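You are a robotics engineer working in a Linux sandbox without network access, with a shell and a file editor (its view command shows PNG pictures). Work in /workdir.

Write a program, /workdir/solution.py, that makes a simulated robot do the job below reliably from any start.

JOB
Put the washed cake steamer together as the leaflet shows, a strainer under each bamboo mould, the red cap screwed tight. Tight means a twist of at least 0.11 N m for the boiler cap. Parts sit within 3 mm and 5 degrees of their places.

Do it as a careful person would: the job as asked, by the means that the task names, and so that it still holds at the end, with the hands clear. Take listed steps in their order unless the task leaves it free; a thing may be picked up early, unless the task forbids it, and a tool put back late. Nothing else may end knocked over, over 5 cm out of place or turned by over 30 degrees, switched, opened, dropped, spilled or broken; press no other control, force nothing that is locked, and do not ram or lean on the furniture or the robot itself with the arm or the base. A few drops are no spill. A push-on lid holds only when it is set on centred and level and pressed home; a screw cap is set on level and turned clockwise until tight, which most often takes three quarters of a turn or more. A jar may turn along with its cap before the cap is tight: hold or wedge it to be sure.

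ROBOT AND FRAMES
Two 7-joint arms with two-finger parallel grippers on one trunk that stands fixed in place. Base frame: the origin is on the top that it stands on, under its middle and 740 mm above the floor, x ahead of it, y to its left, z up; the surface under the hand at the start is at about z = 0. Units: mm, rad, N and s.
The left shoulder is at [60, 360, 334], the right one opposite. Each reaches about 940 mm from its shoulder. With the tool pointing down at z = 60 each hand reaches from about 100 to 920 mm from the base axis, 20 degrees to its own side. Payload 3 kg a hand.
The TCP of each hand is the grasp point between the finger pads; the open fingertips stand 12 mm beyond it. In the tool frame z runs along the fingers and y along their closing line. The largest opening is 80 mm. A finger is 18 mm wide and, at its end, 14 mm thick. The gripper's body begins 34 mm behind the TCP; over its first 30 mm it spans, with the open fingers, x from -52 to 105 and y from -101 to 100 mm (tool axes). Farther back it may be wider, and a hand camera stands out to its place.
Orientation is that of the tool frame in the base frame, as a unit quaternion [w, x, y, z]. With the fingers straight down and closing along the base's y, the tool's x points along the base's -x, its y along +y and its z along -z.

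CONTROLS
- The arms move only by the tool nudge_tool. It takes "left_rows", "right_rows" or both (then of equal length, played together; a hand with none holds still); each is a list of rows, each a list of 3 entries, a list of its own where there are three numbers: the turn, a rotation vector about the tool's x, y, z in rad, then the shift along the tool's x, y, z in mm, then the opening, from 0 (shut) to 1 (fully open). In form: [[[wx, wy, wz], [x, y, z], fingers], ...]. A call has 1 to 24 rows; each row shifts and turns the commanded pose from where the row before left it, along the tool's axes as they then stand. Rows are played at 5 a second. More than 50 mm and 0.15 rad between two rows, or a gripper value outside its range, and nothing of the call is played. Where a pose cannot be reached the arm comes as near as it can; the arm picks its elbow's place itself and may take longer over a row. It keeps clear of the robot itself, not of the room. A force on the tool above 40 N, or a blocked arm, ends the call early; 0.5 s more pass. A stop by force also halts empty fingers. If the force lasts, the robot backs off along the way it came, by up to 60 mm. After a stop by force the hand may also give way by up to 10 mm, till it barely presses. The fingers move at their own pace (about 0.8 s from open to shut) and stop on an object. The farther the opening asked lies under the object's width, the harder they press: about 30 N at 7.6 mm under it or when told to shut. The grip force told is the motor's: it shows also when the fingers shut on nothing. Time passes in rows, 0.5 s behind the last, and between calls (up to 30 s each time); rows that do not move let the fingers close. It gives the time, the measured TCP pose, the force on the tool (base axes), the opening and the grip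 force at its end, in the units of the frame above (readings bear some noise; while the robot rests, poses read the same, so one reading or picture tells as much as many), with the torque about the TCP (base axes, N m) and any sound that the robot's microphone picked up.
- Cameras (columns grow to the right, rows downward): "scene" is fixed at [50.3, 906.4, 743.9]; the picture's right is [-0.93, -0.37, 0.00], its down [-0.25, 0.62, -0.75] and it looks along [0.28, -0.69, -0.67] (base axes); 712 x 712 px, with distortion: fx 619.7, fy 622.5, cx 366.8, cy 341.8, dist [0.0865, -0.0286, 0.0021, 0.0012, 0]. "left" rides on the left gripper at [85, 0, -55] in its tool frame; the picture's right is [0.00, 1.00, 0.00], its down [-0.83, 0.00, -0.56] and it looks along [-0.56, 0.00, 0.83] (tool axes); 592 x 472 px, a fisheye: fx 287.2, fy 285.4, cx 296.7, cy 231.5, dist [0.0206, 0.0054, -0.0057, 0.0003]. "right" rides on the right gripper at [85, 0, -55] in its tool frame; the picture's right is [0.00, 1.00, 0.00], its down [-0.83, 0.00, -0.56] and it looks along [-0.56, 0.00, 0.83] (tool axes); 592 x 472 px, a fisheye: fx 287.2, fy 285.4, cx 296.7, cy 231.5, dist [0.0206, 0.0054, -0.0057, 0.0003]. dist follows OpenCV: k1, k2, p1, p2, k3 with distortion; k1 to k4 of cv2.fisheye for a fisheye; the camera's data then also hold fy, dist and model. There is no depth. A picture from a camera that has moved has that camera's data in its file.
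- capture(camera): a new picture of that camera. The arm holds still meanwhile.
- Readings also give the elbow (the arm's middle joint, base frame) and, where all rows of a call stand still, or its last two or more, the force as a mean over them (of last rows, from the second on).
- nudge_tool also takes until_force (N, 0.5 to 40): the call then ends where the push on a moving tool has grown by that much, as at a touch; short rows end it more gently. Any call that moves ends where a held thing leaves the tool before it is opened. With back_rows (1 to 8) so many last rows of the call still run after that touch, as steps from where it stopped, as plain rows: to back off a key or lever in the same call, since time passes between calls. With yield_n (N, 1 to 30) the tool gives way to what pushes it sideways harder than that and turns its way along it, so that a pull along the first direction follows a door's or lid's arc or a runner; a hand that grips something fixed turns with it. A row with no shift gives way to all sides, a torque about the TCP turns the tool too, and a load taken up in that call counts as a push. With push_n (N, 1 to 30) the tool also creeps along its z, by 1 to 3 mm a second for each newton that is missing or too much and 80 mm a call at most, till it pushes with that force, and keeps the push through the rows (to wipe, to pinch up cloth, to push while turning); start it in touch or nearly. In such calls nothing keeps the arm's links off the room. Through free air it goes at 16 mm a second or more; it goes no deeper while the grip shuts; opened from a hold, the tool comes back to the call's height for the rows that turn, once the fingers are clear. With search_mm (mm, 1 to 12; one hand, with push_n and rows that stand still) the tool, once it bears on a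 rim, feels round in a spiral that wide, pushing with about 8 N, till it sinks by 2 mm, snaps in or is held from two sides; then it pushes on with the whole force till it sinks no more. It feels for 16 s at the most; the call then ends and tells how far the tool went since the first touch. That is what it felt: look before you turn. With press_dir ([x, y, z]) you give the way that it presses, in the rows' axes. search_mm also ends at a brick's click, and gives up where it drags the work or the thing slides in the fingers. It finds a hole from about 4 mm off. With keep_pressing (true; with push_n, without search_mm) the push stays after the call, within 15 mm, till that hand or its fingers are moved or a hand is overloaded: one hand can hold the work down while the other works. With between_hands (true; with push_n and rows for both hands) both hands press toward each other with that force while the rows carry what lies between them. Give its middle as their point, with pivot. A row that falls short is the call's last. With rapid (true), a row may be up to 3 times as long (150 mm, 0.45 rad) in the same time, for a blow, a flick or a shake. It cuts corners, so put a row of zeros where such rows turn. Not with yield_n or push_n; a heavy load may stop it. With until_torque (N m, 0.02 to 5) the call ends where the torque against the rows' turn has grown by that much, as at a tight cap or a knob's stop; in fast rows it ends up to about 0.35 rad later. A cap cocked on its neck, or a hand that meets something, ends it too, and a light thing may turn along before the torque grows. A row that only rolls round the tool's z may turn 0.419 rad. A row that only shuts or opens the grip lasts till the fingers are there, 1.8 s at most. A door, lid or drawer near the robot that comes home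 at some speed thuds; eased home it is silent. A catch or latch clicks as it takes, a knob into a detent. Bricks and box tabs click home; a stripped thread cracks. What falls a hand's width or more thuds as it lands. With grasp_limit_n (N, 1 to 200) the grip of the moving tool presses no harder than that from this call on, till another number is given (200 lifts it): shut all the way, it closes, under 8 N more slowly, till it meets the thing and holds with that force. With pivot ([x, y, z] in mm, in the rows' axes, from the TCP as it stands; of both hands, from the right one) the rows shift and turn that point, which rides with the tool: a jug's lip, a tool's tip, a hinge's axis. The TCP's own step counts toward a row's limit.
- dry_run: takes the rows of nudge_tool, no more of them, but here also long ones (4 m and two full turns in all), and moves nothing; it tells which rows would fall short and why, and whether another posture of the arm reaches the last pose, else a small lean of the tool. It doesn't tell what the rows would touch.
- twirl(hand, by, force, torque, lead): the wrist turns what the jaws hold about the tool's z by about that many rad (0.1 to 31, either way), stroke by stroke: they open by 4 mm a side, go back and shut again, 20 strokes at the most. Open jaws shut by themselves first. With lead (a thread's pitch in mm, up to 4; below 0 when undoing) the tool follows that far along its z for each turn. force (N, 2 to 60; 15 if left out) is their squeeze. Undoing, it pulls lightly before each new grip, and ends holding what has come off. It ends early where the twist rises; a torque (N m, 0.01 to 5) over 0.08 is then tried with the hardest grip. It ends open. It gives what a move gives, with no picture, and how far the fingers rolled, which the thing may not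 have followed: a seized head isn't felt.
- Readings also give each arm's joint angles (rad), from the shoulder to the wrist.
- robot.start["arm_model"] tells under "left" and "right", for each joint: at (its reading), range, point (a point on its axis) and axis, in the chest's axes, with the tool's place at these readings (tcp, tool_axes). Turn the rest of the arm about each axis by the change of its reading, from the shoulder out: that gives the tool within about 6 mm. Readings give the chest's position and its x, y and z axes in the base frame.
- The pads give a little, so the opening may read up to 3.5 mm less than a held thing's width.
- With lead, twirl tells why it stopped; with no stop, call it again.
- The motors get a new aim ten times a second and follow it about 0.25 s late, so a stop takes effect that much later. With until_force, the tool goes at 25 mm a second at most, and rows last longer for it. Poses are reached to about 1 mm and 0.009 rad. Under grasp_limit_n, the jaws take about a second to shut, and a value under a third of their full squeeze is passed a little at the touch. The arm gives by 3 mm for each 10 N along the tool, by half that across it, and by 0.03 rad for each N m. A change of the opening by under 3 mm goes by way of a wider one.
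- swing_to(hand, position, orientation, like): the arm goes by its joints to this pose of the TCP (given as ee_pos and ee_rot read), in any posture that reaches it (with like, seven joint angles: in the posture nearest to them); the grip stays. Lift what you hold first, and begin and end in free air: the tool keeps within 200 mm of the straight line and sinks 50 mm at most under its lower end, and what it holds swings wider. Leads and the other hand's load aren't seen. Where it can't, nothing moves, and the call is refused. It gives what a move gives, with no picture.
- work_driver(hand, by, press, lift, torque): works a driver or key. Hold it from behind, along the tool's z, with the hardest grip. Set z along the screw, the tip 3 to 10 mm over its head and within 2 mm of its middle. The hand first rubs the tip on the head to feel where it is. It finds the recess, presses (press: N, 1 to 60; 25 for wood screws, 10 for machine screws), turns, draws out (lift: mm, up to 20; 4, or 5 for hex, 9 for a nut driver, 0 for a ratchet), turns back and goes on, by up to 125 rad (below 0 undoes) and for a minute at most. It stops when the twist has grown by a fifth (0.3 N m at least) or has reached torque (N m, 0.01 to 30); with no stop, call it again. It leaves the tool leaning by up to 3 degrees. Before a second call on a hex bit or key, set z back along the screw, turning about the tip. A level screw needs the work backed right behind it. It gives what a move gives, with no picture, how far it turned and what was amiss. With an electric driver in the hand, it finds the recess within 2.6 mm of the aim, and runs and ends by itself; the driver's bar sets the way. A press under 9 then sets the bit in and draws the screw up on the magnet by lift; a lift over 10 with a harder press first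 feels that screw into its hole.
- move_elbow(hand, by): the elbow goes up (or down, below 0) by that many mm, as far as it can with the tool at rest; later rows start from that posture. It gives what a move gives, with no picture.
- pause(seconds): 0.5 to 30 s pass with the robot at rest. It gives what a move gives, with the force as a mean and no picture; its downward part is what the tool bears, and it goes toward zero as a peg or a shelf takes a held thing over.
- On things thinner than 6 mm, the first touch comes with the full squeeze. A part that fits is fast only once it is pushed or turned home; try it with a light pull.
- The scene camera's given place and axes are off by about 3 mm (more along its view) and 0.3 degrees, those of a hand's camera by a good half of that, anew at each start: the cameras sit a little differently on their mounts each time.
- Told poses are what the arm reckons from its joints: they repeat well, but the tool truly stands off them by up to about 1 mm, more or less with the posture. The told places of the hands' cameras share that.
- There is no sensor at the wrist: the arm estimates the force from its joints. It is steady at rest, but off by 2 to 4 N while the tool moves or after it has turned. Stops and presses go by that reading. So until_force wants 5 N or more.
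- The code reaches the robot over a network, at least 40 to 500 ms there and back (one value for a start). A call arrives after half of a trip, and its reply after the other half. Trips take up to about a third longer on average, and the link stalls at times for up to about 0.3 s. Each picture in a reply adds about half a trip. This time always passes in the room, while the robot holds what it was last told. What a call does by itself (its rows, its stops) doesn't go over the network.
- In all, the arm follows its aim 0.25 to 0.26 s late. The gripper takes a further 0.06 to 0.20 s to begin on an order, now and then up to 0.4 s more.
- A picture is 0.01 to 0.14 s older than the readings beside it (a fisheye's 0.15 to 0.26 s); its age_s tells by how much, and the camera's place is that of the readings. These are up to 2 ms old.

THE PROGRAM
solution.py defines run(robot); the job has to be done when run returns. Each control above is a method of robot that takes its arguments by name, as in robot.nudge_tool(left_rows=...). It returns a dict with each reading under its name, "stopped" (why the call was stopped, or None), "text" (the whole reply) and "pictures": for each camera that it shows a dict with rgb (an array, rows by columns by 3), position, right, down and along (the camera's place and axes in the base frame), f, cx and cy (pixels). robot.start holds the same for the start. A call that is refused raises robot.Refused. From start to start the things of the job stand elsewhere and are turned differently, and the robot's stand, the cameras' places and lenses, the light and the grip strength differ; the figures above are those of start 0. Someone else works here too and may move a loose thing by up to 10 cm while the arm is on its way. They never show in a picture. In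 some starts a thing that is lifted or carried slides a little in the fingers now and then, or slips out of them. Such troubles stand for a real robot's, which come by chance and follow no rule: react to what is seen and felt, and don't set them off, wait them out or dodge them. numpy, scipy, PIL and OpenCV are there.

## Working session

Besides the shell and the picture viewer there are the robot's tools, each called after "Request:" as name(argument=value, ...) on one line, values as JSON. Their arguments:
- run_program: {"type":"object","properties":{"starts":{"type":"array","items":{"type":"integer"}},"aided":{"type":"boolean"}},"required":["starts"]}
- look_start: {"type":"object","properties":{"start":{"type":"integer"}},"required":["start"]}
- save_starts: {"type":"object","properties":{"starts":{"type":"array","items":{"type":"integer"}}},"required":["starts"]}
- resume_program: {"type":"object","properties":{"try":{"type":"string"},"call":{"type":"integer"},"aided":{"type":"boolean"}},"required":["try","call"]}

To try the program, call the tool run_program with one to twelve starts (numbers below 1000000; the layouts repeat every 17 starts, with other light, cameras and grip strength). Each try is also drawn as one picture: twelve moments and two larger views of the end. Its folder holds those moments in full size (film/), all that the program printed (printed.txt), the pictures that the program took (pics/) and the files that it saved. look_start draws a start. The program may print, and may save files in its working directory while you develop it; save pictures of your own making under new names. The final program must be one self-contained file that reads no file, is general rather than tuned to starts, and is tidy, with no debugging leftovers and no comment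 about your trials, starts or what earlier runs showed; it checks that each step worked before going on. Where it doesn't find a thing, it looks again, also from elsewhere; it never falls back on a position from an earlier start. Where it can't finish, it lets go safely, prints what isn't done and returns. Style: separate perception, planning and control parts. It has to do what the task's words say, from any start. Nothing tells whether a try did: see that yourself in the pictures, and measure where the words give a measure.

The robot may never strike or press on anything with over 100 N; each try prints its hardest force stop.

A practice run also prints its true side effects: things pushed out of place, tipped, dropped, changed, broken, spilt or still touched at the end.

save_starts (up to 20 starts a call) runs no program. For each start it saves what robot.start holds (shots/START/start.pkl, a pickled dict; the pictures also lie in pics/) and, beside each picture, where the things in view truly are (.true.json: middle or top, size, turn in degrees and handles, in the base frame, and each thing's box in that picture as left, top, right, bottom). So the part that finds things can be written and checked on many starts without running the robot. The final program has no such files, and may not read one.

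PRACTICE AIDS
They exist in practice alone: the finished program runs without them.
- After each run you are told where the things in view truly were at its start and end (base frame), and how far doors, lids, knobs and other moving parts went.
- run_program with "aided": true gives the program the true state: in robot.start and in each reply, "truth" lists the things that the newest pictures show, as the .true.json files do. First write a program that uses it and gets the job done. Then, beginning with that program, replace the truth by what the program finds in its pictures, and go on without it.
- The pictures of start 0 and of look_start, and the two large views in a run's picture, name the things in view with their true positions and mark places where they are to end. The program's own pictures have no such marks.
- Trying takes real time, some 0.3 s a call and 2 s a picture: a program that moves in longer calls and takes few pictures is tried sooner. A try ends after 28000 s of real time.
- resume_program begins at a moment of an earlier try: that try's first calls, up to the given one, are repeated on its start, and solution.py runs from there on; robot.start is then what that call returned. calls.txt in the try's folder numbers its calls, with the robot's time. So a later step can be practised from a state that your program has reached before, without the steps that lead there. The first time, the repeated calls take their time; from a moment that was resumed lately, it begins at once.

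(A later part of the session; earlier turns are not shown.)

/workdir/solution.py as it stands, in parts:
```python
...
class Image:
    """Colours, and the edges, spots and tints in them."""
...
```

View /workdir/my/s121.png

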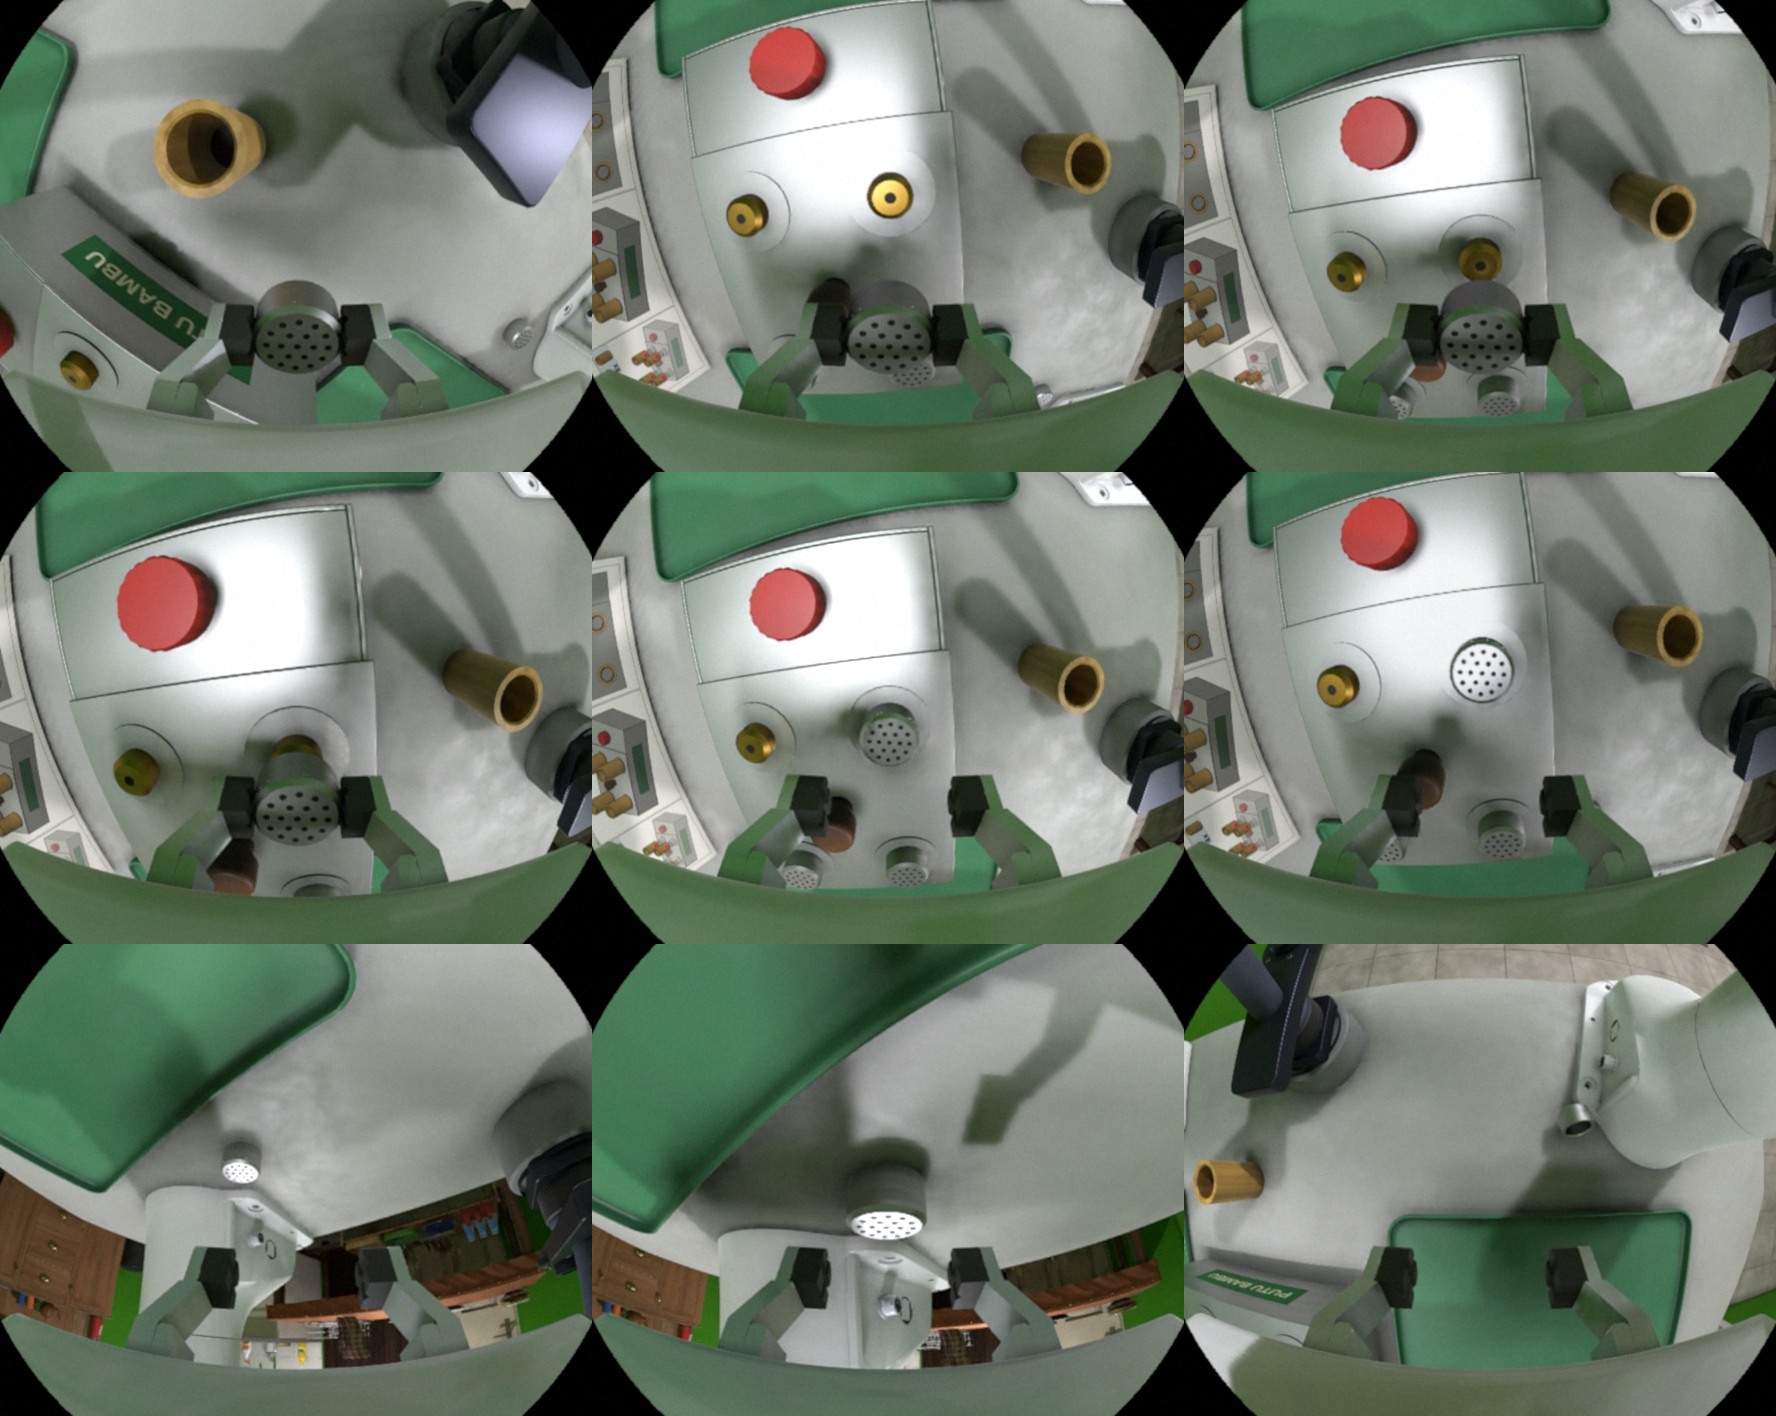

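Request:
run_program(starts=[127,128,129,130,131,132,133,134,135,136])

```text
start 127: the program ran to its end; ended at 635 s after 299 calls; force stops 0; side effects: none; picture: runs/027_start127/film.png
truly, at the start (base frame, mm): nozzle plate middle [420.0, 345.0, 26.0], turned -90.0 degrees; steam strainer middle [308.0, 426.0, 14.0], turned 78.0 degrees; bamboo mould middle [479.0, -293.0, 42.0], turned -53.0 degrees; steam strainer middle [255.0, 338.0, 14.0], turned 139.0 degrees; bamboo mould middle [483.0, -414.0, 42.0], turned -172.0 degrees; steam strainer middle [122.0, 116.0, 10.0], turned -95.0 degrees; bamboo mould middle [323.0, -311.0, 42.0], turned 92.0 degrees; steam strainer middle [486.0, 84.0, 10.0], turned -20.0 degrees; bamboo mould middle [319.0, -416.0, 42.0], turned 42.0 degrees; boiler cap middle [254.0, -203.0, 13.0], turned -120.0 degrees; steamer leaflet middle [662.0, 18.0, 133.0], turned -91.0 degrees; mould tray middle [337.0, -300.0, 7.0], turned -94.0 degrees; steamer boiler middle [335.0, 25.0, 57.0], turned -90.0 degrees
truly, at the end (base frame, mm): nozzle plate middle [334.0, 60.0, 109.0], turned -91.0 degrees; steam strainer middle [292.0, 2.0, 110.0], turned -103.0 degrees; bamboo mould middle [293.0, 2.0, 138.0], turned 14.0 degrees; bamboo mould middle [376.0, 1.0, 138.0], turned -90.0 degrees; bamboo mould middle [377.0, 117.0, 138.0], turned 85.0 degrees; steam strainer middle [376.0, 1.0, 110.0], turned -89.0 degrees; bamboo mould middle [293.0, 118.0, 138.0], turned -108.0 degrees; boiler cap middle [331.0, -75.0, 111.0], turned -90.0 degrees
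The steamer is put together.

start 128: the program ran to its end; ended at 677 s after 310 calls; force stops 0; side effects: none; picture: runs/027_start128/film.png
truly, at the start (base frame, mm): nozzle plate middle [420.0, 245.0, 26.0], turned -90.0 degrees; steam strainer middle [240.0, 110.0, 14.0], turned 150.0 degrees; bamboo mould middle [210.0, -279.0, 42.0], turned -171.0 degrees; steam strainer middle [95.0, -17.0, 10.0], turned -78.0 degrees; bamboo mould middle [473.0, -425.0, 42.0], turned 147.0 degrees; steam strainer middle [499.0, -98.0, 10.0], turned -65.0 degrees; bamboo mould middle [474.0, -174.0, 38.0], turned 171.0 degrees; steam strainer middle [176.0, -32.0, 10.0], turned -53.0 degrees; bamboo mould middle [332.0, -485.0, 42.0], turned -93.0 degrees; boiler cap middle [160.0, -113.0, 9.0], turned -30.0 degrees; steamer leaflet middle [660.0, -96.0, 133.0], turned -94.0 degrees; steamer boiler middle [335.0, -75.0, 57.0], turned -90.0 degrees; mould tray middle [328.0, -405.0, 7.0], turned -89.0 degrees
truly, at the end (base frame, mm): nozzle plate middle [335.0, -41.0, 109.0], turned -91.0 degrees; steam strainer middle [293.0, -98.0, 110.0], turned 165.0 degrees; bamboo mould middle [294.0, 18.0, 138.0], turned -51.0 degrees; steam strainer middle [294.0, 18.0, 110.0], turned -10.0 degrees; bamboo mould middle [293.0, -99.0, 138.0], turned -176.0 degrees; steam strainer middle [377.0, -99.0, 110.0], turned -28.0 degrees; bamboo mould middle [378.0, -99.0, 138.0], turned -167.0 degrees; steam strainer middle [378.0, 17.0, 110.0], turned -31.0 degrees; bamboo mould middle [377.0, 17.0, 138.0], turned -34.0 degrees; boiler cap middle [333.0, -175.0, 111.0], turned 0.0 degrees
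The steamer is put together.

start 129: the program ran to its end; ended at 634 s after 299 calls; force stops 0; side effects: none; picture: runs/027_start129/film.png
truly, at the start (base frame, mm): nozzle plate middle [418.0, 309.0, 26.0], turned 179.0 degrees; bamboo mould middle [232.0, -191.0, 42.0], turned 151.0 degrees; steam strainer middle [272.0, 478.0, 14.0], turned -78.0 degrees; bamboo mould middle [451.0, -422.0, 42.0], turned -145.0 degrees; steam strainer middle [413.0, 427.0, 14.0], turned -101.0 degrees; bamboo mould middle [496.0, -63.0, 38.0], turned 108.0 degrees; steam strainer middle [240.0, 261.0, 14.0], turned -54.0 degrees; bamboo mould middle [199.0, -273.0, 42.0], turned -49.0 degrees; boiler cap middle [246.0, -409.0, 13.0], turned -69.0 degrees; steamer leaflet middle [651.0, 2.0, 133.0], turned -91.0 degrees; mould tray middle [337.0, -302.0, 7.0], turned -95.0 degrees; steamer boiler middle [335.0, 25.0, 57.0], turned -90.0 degrees; nozzle tray middle [355.0, 345.0, 7.0], turned -90.0 degrees
truly, at the end (base frame, mm): nozzle plate middle [334.0, 60.0, 109.0], turned 90.0 degrees; steam strainer middle [376.0, 2.0, 110.0], turned 162.0 degrees; bamboo mould middle [292.0, 2.0, 138.0], turned 113.0 degrees; bamboo mould middle [377.0, 119.0, 138.0], turned -101.0 degrees; bamboo mould middle [292.0, 118.0, 138.0], turned 114.0 degrees; steam strainer middle [292.0, 2.0, 110.0], turned 178.0 degrees; bamboo mould middle [376.0, 1.0, 138.0], turned -40.0 degrees; boiler cap middle [333.0, -75.0, 111.0], turned -137.0 degrees
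The steamer is put together.

start 130: the program ran to its end; ended at 673 s after 311 calls; force stops 0; side effects: none; picture: runs/027_start130/film.png
truly, at the start (base frame, mm): nozzle plate middle [412.0, 140.0, 26.0], turned -91.0 degrees; steam strainer middle [344.0, 3.0, 14.0], turned 30.0 degrees; bamboo mould middle [404.0, -442.0, 42.0], turned -113.0 degrees; steam strainer middle [244.0, 350.0, 10.0], turned 57.0 degrees; bamboo mould middle [433.0, -640.0, 42.0], turned 100.0 degrees; steam strainer middle [117.0, -173.0, 10.0], turned -91.0 degrees; bamboo mould middle [248.0, -446.0, 42.0], turned -155.0 degrees; steam strainer middle [226.0, 186.0, 14.0], turned 131.0 degrees; bamboo mould middle [196.0, -564.0, 42.0], turned 23.0 degrees; boiler cap middle [353.0, -644.0, 13.0], turned -175.0 degrees; steamer leaflet middle [661.0, -166.0, 133.0], turned -94.0 degrees; steamer boiler middle [335.0, -175.0, 57.0], turned -90.0 degrees; mould tray middle [340.0, -526.0, 7.0], turned -94.0 degrees; nozzle tray middle [347.0, 141.0, 7.0], turned -91.0 degrees
truly, at the end (base frame, mm): nozzle plate middle [336.0, -141.0, 109.0], turned -90.0 degrees; steam strainer middle [378.0, -199.0, 110.0], turned -38.0 degrees; bamboo mould middle [294.0, -199.0, 138.0], turned -68.0 degrees; steam strainer middle [294.0, -199.0, 110.0], turned 109.0 degrees; bamboo mould middle [379.0, -199.0, 138.0], turned 145.0 degrees; steam strainer middle [294.0, -82.0, 110.0], turned -121.0 degrees; bamboo mould middle [379.0, -83.0, 138.0], turned 174.0 degrees; steam strainer middle [379.0, -83.0, 110.0], turned 49.0 degrees; bamboo mould middle [294.0, -82.0, 138.0], turned -179.0 degrees; boiler cap middle [335.0, -276.0, 111.0], turned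 74.0 degrees
The steamer is put together.

start 131: the program ran to its end; ended at 715 s after 342 calls; force stops 0; side effects: none; picture: runs/027_start131/film.png
truly, at the start (base frame, mm): nozzle plate middle [412.0, 193.0, 26.0], turned -7.0 degrees; steam strainer middle [128.0, 155.0, 10.0], turned 138.0 degrees; bamboo mould middle [427.0, -385.0, 42.0], turned -119.0 degrees; steam strainer middle [423.0, 66.0, 14.0], turned -73.0 degrees; bamboo mould middle [410.0, -515.0, 42.0], turned -46.0 degrees; steam strainer middle [203.0, -193.0, 10.0], turned -79.0 degrees; bamboo mould middle [333.0, -386.0, 42.0], turned -177.0 degrees; steam strainer middle [124.0, -104.0, 10.0], turned 103.0 degrees; bamboo mould middle [219.0, -365.0, 42.0], turned 148.0 degrees; boiler cap middle [194.0, -451.0, 13.0], turned 167.0 degrees; steamer leaflet middle [655.0, -159.0, 133.0], turned -94.0 degrees; mould tray middle [335.0, -497.0, 7.0], turned -90.0 degrees; steamer boiler middle [335.0, -175.0, 57.0], turned -90.0 degrees
truly, at the end (base frame, mm): nozzle plate middle [335.0, -140.0, 109.0], turned -90.0 degrees; steam strainer middle [377.0, -82.0, 110.0], turned 86.0 degrees; bamboo mould middle [376.0, -200.0, 138.0], turned -73.0 degrees; steam strainer middle [376.0, -199.0, 110.0], turned -118.0 degrees; bamboo mould middle [293.0, -198.0, 138.0], turned 6.0 degrees; steam strainer middle [293.0, -198.0, 110.0], turned -61.0 degrees; bamboo mould middle [378.0, -82.0, 138.0], turned -71.0 degrees; steam strainer middle [293.0, -82.0, 110.0], turned -168.0 degrees; bamboo mould middle [293.0, -81.0, 138.0], turned 164.0 degrees; boiler cap middle [333.0, -276.0, 111.0], turned 167.0 degrees
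Trouble: the strainer is no longer where it was
The steamer is put together.

start 132: the program ran to its end; ended at 844 s after 355 calls; force stops 0; side effects: none; picture: runs/027_start132/film.png
truly, at the start (base frame, mm): nozzle plate middle [403.0, 180.0, 26.0], turned 109.0 degrees; steam strainer middle [232.0, 359.0, 10.0], turned 95.0 degrees; bamboo mould middle [392.0, -588.0, 42.0], turned -37.0 degrees; steam strainer middle [494.0, 28.0, 14.0], turned 172.0 degrees; bamboo mould middle [476.0, -290.0, 38.0], turned 71.0 degrees; steam strainer middle [217.0, -105.0, 10.0], turned 30.0 degrees; bamboo mould middle [258.0, -441.0, 42.0], turned -180.0 degrees; steam strainer middle [317.0, 11.0, 14.0], turned 80.0 degrees; bamboo mould middle [211.0, -580.0, 42.0], turned -35.0 degrees; boiler cap middle [150.0, -99.0, 9.0], turned 24.0 degrees; steamer leaflet middle [658.0, -176.0, 133.0], turned -91.0 degrees; steamer boiler middle [335.0, -175.0, 57.0], turned -90.0 degrees; mould tray middle [319.0, -517.0, 7.0], turned -98.0 degrees; nozzle tray middle [355.0, 145.0, 7.0], turned -90.0 degrees
truly, at the end (base frame, mm): nozzle plate middle [334.0, -139.0, 109.0], turned 90.0 degrees; bamboo mould middle [292.0, -197.0, 138.0], turned 45.0 degrees; steam strainer middle [376.0, -197.0, 110.0], turned 133.0 degrees; bamboo mould middle [377.0, -197.0, 138.0], turned 130.0 degrees; bamboo mould middle [377.0, -82.0, 138.0], turned 165.0 degrees; steam strainer middle [292.0, -197.0, 110.0], turned 79.0 degrees; bamboo mould middle [293.0, -82.0, 138.0], turned 114.0 degrees; boiler cap middle [334.0, -274.0, 111.0], turned 12.0 degrees
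Trouble: the left arm fell short: it gets no farther
The steamer is put together.

start 133: the program ran to its end; ended at 658 s after 310 calls; force stops 0; side effects: none; picture: runs/027_start133/film.png
truly, at the start (base frame, mm): nozzle plate middle [414.0, 369.0, 26.0], turned -74.0 degrees; steam strainer middle [226.0, 442.0, 14.0], turned -34.0 degrees; bamboo mould middle [497.0, -193.0, 42.0], turned -92.0 degrees; steam strainer middle [251.0, 549.0, 10.0], turned -172.0 degrees; bamboo mould middle [236.0, -370.0, 42.0], turned -111.0 degrees; steam strainer middle [214.0, 384.0, 14.0], turned 127.0 degrees; bamboo mould middle [406.0, -275.0, 42.0], turned -16.0 degrees; steam strainer middle [195.0, 242.0, 14.0], turned -55.0 degrees; bamboo mould middle [497.0, -407.0, 42.0], turned -31.0 degrees; boiler cap middle [422.0, -407.0, 13.0], turned -6.0 degrees; steamer leaflet middle [659.0, 42.0, 133.0], turned -86.0 degrees; steamer boiler middle [335.0, 25.0, 57.0], turned -90.0 degrees; mould tray middle [347.0, -291.0, 7.0], turned -91.0 degrees
truly, at the end (base frame, mm): nozzle plate middle [334.0, 59.0, 109.0], turned 90.0 degrees; bamboo mould middle [375.0, 116.0, 138.0], turned -114.0 degrees; bamboo mould middle [376.0, 1.0, 138.0], turned 160.0 degrees; steam strainer middle [292.0, 1.0, 110.0], turned 179.0 degrees; bamboo mould middle [292.0, 1.0, 138.0], turned -53.0 degrees; steam strainer middle [376.0, 1.0, 110.0], turned -114.0 degrees; bamboo mould middle [291.0, 117.0, 138.0], turned 67.0 degrees; boiler cap middle [334.0, -76.0, 111.0], turned 166.0 degrees
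The steamer is put together.

start 134: the program ran to its end; ended at 677 s after 295 calls; force stops 0; side effects: none; picture: runs/027_start134/film.png
truly, at the start (base frame, mm): nozzle plate middle [410.0, 337.0, 26.0], turned -90.0 degrees; steam strainer middle [241.0, 225.0, 14.0], turned -135.0 degrees; bamboo mould middle [482.0, 32.0, 38.0], turned -32.0 degrees; steam strainer middle [278.0, 360.0, 14.0], turned -54.0 degrees; bamboo mould middle [318.0, -371.0, 42.0], turned -106.0 degrees; steam strainer middle [221.0, 401.0, 14.0], turned 92.0 degrees; bamboo mould middle [390.0, -210.0, 42.0], turned -101.0 degrees; steam strainer middle [156.0, 130.0, 10.0], turned 70.0 degrees; bamboo mould middle [478.0, -271.0, 42.0], turned 2.0 degrees; boiler cap middle [204.0, -275.0, 13.0], turned 47.0 degrees; steamer leaflet middle [658.0, 62.0, 133.0], turned -87.0 degrees; steamer boiler middle [335.0, 25.0, 57.0], turned -90.0 degrees; mould tray middle [350.0, -288.0, 7.0], turned -90.0 degrees
truly, at the end (base frame, mm): nozzle plate middle [334.0, 59.0, 109.0], turned -90.0 degrees; steam strainer middle [292.0, 2.0, 110.0], turned 172.0 degrees; bamboo mould middle [376.0, 1.0, 138.0], turned 35.0 degrees; steam strainer middle [376.0, 1.0, 110.0], turned -24.0 degrees; bamboo mould middle [292.0, 117.0, 138.0], turned -30.0 degrees; steam strainer middle [377.0, 117.0, 110.0], turned 137.0 degrees; bamboo mould middle [376.0, 117.0, 138.0], turned -109.0 degrees; steam strainer middle [292.0, 117.0, 110.0], turned 33.0 degrees; bamboo mould middle [292.0, 1.0, 138.0], turned -13.0 degrees; boiler cap middle [333.0, -76.0, 111.0], turned 85.0 degrees
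The steamer is put together.

start 135: the program ran to its end; ended at 733 s after 348 calls; force stops 0; side effects: none; picture: runs/027_start135/film.png
truly, at the start (base frame, mm): nozzle plate middle [420.0, 145.0, 26.0], turned -90.0 degrees; steam strainer middle [386.0, 282.0, 14.0], turned -133.0 degrees; bamboo mould middle [189.0, -555.0, 42.0], turned 124.0 degrees; steam strainer middle [176.0, -233.0, 10.0], turned 27.0 degrees; bamboo mould middle [463.0, -467.0, 42.0], turned 105.0 degrees; steam strainer middle [121.0, 245.0, 10.0], turned 148.0 degrees; bamboo mould middle [480.0, -292.0, 38.0], turned -73.0 degrees; steam strainer middle [171.0, -143.0, 10.0], turned -15.0 degrees; bamboo mould middle [375.0, -572.0, 42.0], turned 26.0 degrees; steamer leaflet middle [675.0, -201.0, 133.0], turned -89.0 degrees; mould tray middle [356.0, -516.0, 7.0], turned -102.0 degrees; steamer boiler middle [335.0, -175.0, 57.0], turned -90.0 degrees; nozzle tray middle [355.0, 145.0, 7.0], turned -90.0 degrees
truly, at the end (base frame, mm): nozzle plate middle [335.0, -140.0, 109.0], turned -90.0 degrees; steam strainer middle [377.0, -197.0, 110.0], turned -134.0 degrees; bamboo mould middle [293.0, -83.0, 138.0], turned -107.0 degrees; steam strainer middle [292.0, -198.0, 110.0], turned 42.0 degrees; bamboo mould middle [292.0, -198.0, 138.0], turned 158.0 degrees; bamboo mould middle [377.0, -198.0, 138.0], turned -14.0 degrees; bamboo mould middle [377.0, -81.0, 138.0], turned 12.0 degrees; boiler cap middle [335.0, -275.0, 111.0], turned 99.0 degrees
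The steamer is put together.

start 136: the program ran to its end; ended at 639 s after 312 calls; force stops 0; side effects: none; picture: runs/027_start136/film.png
truly, at the start (base frame, mm): nozzle plate middle [415.0, 401.0, 27.0], turned -165.0 degrees; steam strainer middle [54.0, 96.0, 10.0], turned 54.0 degrees; bamboo mould middle [486.0, -223.0, 42.0], turned -77.0 degrees; steam strainer middle [195.0, 354.0, 14.0], turned 100.0 degrees; bamboo mould middle [348.0, -402.0, 42.0], turned 15.0 degrees; bamboo mould middle [273.0, -397.0, 42.0], turned -90.0 degrees; steam strainer middle [363.0, 208.0, 14.0], turned 1.0 degrees; bamboo mould middle [246.0, -196.0, 42.0], turned -17.0 degrees; boiler cap middle [178.0, -85.0, 9.0], turned -12.0 degrees; steamer leaflet middle [653.0, 35.0, 133.0], turned -94.0 degrees; steamer boiler middle [335.0, 25.0, 57.0], turned -90.0 degrees; mould tray middle [355.0, -295.0, 7.0], turned -90.0 degrees
truly, at the end (base frame, mm): nozzle plate middle [334.0, 60.0, 109.0], turned 89.0 degrees; steam strainer middle [376.0, 2.0, 110.0], turned 24.0 degrees; bamboo mould middle [293.0, 119.0, 138.0], turned -130.0 degrees; steam strainer middle [292.0, 2.0, 110.0], turned 131.0 degrees; bamboo mould middle [378.0, 117.0, 138.0], turned -158.0 degrees; bamboo mould middle [292.0, 2.0, 138.0], turned 180.0 degrees; bamboo mould middle [376.0, 1.0, 138.0], turned 88.0 degrees; boiler cap middle [333.0, -75.0, 111.0], turned 10.0 degrees
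Trouble: the mould is no longer where it was
The steamer is put together.
```

```bash
cd /workdir && md5sum solution.py runs/027_start127/solution.py && python3 - <<'E'
from PIL import Image, ImageDraw
import glob
W,H=592,472
s=Image.new('RGB',(W*4,H*5))
for i,st in enumerate(range(127,137)):
    f=sorted(glob.glob(f'runs/027_start{st}/pics/*.png'))[-2:]
    for j,k in enumerate(f):
        im=Image.open(k).convert('RGB')
        ImageDraw.Draw(im).text((5,5),f'{st} {k.split("/")[-1]}',fill=(255,255,0))
        s.paste(im,(((2*i+j)%4)*W,((2*i+j)//4)*H))
s.save('my/end027.png')
E
awk '{print}' runs/027_start132/calls.txt | sed -n 1,400p | awk '{printf "%s:%s:%s ", $1,$2,substr($4,1,2)} END{print ""}'
```

```text
fae9f3a7605f9d5d64541c43eab8ec11  solution.py
fae9f3a7605f9d5d64541c43eab8ec11  runs/027_start127/solution.py
1:1.7:nu 2:3.5:nu 3:5.2:sw 4:7.1:sw 5:9.5:sw 6:11.4:sw 7:14.3:sw 8:14.6:ca 9:18.2:sw 10:18.5:ca 11:20.7:sw 12:21.1:ca 13:23.6:sw 14:25.9:sw 15:26.3:ca 16:28.5:sw 17:28.9:ca 18:61.3:sw 19:61.6:ca 20:93.5:nu 21:95.8:sw 22:98.1:sw 23:100.3:sw 24:100.7:ca 25:113.5:dr 26:116.6:nu 27:118.1:nu 28:118.5:ca 29:121.1:nu 30:123.0:nu 31:124.8:nu 32:126.8:nu 33:127.1:ca 34:137.6:sw 35:139.6:sw 36:139.9:ca 37:142.5:nu 38:142.8:ca 39:146.6:nu 40:146.9:ca 41:148.7:nu 42:150.5:nu 43:151.7:nu 44:153.4:nu 45:153.7:ca 46:155.1:nu 47:155.5:ca 48:157.7:sw 49:158.0:ca 50:159.5:nu 51:159.8:ca 52:164.1:nu 53:184.7:tw 54:214.7:tw 55:244.6:tw 56:260.2:tw 57:273.3:tw 58:274.5:nu 59:276.3:nu 60:276.6:ca 61:281.0:sw 62:283.7:sw 63:286.1:sw 64:286.4:ca 65:289.4:nu 66:291.7:sw 67:292.0:ca 68:296.9:dr 69:300.2:nu 70:301.6:nu 71:302.0:ca 72:305.1:nu 73:307.1:nu 74:308.9:nu 75:311.1:nu 76:311.4:ca 77:315.1:sw 78:315.4:ca 79:317.6:nu 80:317.8:ca 81:322.0:nu 82:322.2:ca 83:324.7:nu 84:327.2:nu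 85:328.6:nu 86:330.4:nu 87:330.7:ca 88:331.8:nu 89:332.1:ca 90:334.5:nu 91:337.9:sw 92:341.2:sw 93:341.5:ca 94:346.9:dr 95:350.2:nu 96:351.9:nu 97:352.2:ca 98:355.2:nu 99:356.9:nu 100:358.7:nu 101:360.7:nu 102:361.0:ca 103:364.0:sw 104:364.3:ca 105:366.4:nu 106:366.8:ca 107:370.3:nu 108:370.5:ca 109:372.6:nu 110:375.4:nu 111:376.6:nu 112:378.2:nu 113:378.5:ca 114:379.8:nu 115:380.1:ca 116:384.1:nu 117:386.8:sw 118:389.3:sw 119:391.9:sw 120:392.1:ca 121:398.4:dr 122:401.6:nu 123:403.1:nu 124:403.4:ca 125:406.3:nu 126:407.7:nu 127:409.6:nu 128:411.6:nu 129:411.9:ca 130:414.6:sw 131:414.9:ca 132:417.6:nu 133:417.9:ca 134:421.6:nu 135:422.0:ca 136:424.3:nu 137:426.3:nu 138:427.9:nu 139:428.3:ca 140:430.6:nu 141:433.4:nu 142:434.9:nu 143:436.6:nu 144:436.9:ca 145:438.6:nu 146:438.9:ca 147:445.0:sw 148:445.3:ca 149:455.9:dr 150:459.3:nu 151:461.2:nu 152:461.4:ca 153:464.8:nu 154:466.2:nu 155:468.5:nu 156:470.8:nu 157:471.1:ca 158:475.2:sw 159:475.6:ca 160:477.7:nu 161:478.1:ca 162:481.8:nu 163:482.1:ca 164:484.4:nu 165:487.3:nu 166:488.5:nu 167:490.1:nu 168:490.4:ca 169:491.7:nu 170:492.0:ca 171:498.9:sw 172:501.1:sw 173:503.1:sw 174:503.4:ca 175:508.3:dr 176:511.4:nu 177:513.1:nu 178:513.4:ca 179:516.2:nu 180:517.9:nu 181:519.7:nu 182:521.7:nu 183:522.0:ca 184:524.5:sw 185:524.9:ca 186:527.6:nu 187:527.9:ca 188:531.6:nu 189:531.9:ca 190:533.9:nu 191:535.9:nu 192:537.5:nu 193:537.8:ca 194:539.9:nu 195:542.0:nu 196:543.7:nu 197:543.9:ca 198:546.1:nu 199:548.2:nu 200:566.5:nu 201:568.5:nu 202:570.1:nu 203:570.6:ca 204:572.4:nu 205:573.6:nu 206:574.6:nu 207:576.4:nu 208:578.7:sw 209:579.1:ca 210:583.7:dr 211:584.8:nu 212:586.3:nu 213:586.6:ca 214:589.5:nu 215:590.8:nu 216:592.6:nu 217:593.6:nu 218:593.9:ca 219:596.5:sw 220:596.8:ca 221:599.1:nu 222:599.4:ca 223:603.1:nu 224:603.4:ca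 225:605.3:nu 226:607.2:nu 227:608.8:nu 228:609.1:ca 229:611.5:nu 230:613.4:nu 231:615.0:nu 232:615.3:ca 233:617.5:nu 234:619.4:nu 235:622.2:nu 236:623.4:nu 237:625.0:nu 238:625.4:ca 239:626.7:nu 240:627.0:ca 241:629.5:nu 242:633.6:sw 243:633.9:ca 244:635.2:dr 245:638.4:nu 246:639.4:nu 247:639.7:ca 248:643.5:nu 249:645.4:nu 250:647.2:nu 251:649.4:nu 252:649.8:ca 253:652.8:sw 254:653.2:ca 255:655.3:nu 256:655.7:ca 257:658.9:nu 258:659.3:ca 259:661.6:nu 260:665.0:nu 261:666.3:nu 262:667.9:nu 263:668.2:ca 264:669.6:nu 265:669.9:ca 266:674.9:nu 267:677.2:sw 268:679.3:sw 269:682.5:sw 270:682.8:ca 271:685.9:dr 272:689.2:nu 273:690.2:nu 274:690.5:ca 275:694.3:nu 276:696.2:nu 277:698.0:nu 278:700.1:nu 279:700.5:ca 280:704.0:sw 281:704.3:ca 282:706.8:nu 283:707.2:ca 284:710.7:nu 285:711.0:ca 286:713.0:nu 287:716.0:nu 288:717.2:nu 289:718.8:nu 290:719.1:ca 291:720.9:nu 292:721.2:ca 293:728.1:sw 294:730.5:sw 295:732.7:sw 296:734.4:sw 297:734.7:ca 298:736.7:dr 299:740.0:nu 300:741.0:nu 301:741.3:ca 302:744.8:nu 303:746.5:nu 304:748.2:nu 305:750.4:nu 306:750.7:ca 307:754.2:sw 308:755.5:sw 309:755.8:ca 310:758.1:nu 311:758.4:ca 312:761.6:nu 313:761.9:ca 314:764.2:nu 315:767.4:nu 316:768.9:nu 317:770.5:nu 318:770.8:ca 319:772.6:nu 320:772.8:ca 321:782.8:sw 322:785.7:sw 323:786.0:ca 324:788.5:dr 325:791.8:nu 326:792.8:nu 327:793.1:ca 328:796.8:nu 329:798.6:nu 330:800.5:nu 331:802.7:nu 332:803.0:ca 333:806.5:sw 334:808.9:sw 335:810.3:sw 336:810.7:ca 337:813.0:nu 338:813.3:ca 339:816.8:nu 340:817.1:ca 341:819.4:nu 342:822.4:nu 343:823.7:nu 344:825.4:nu 345:825.6:ca 346:827.4:nu 347:827.7:ca 348:829.9:sw 349:830.1:ca 350:832.9:sw 351:834.9:sw 352:837.0:sw 353:837.3:ca 354:842.1:sw 355:844.0:sw 
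```

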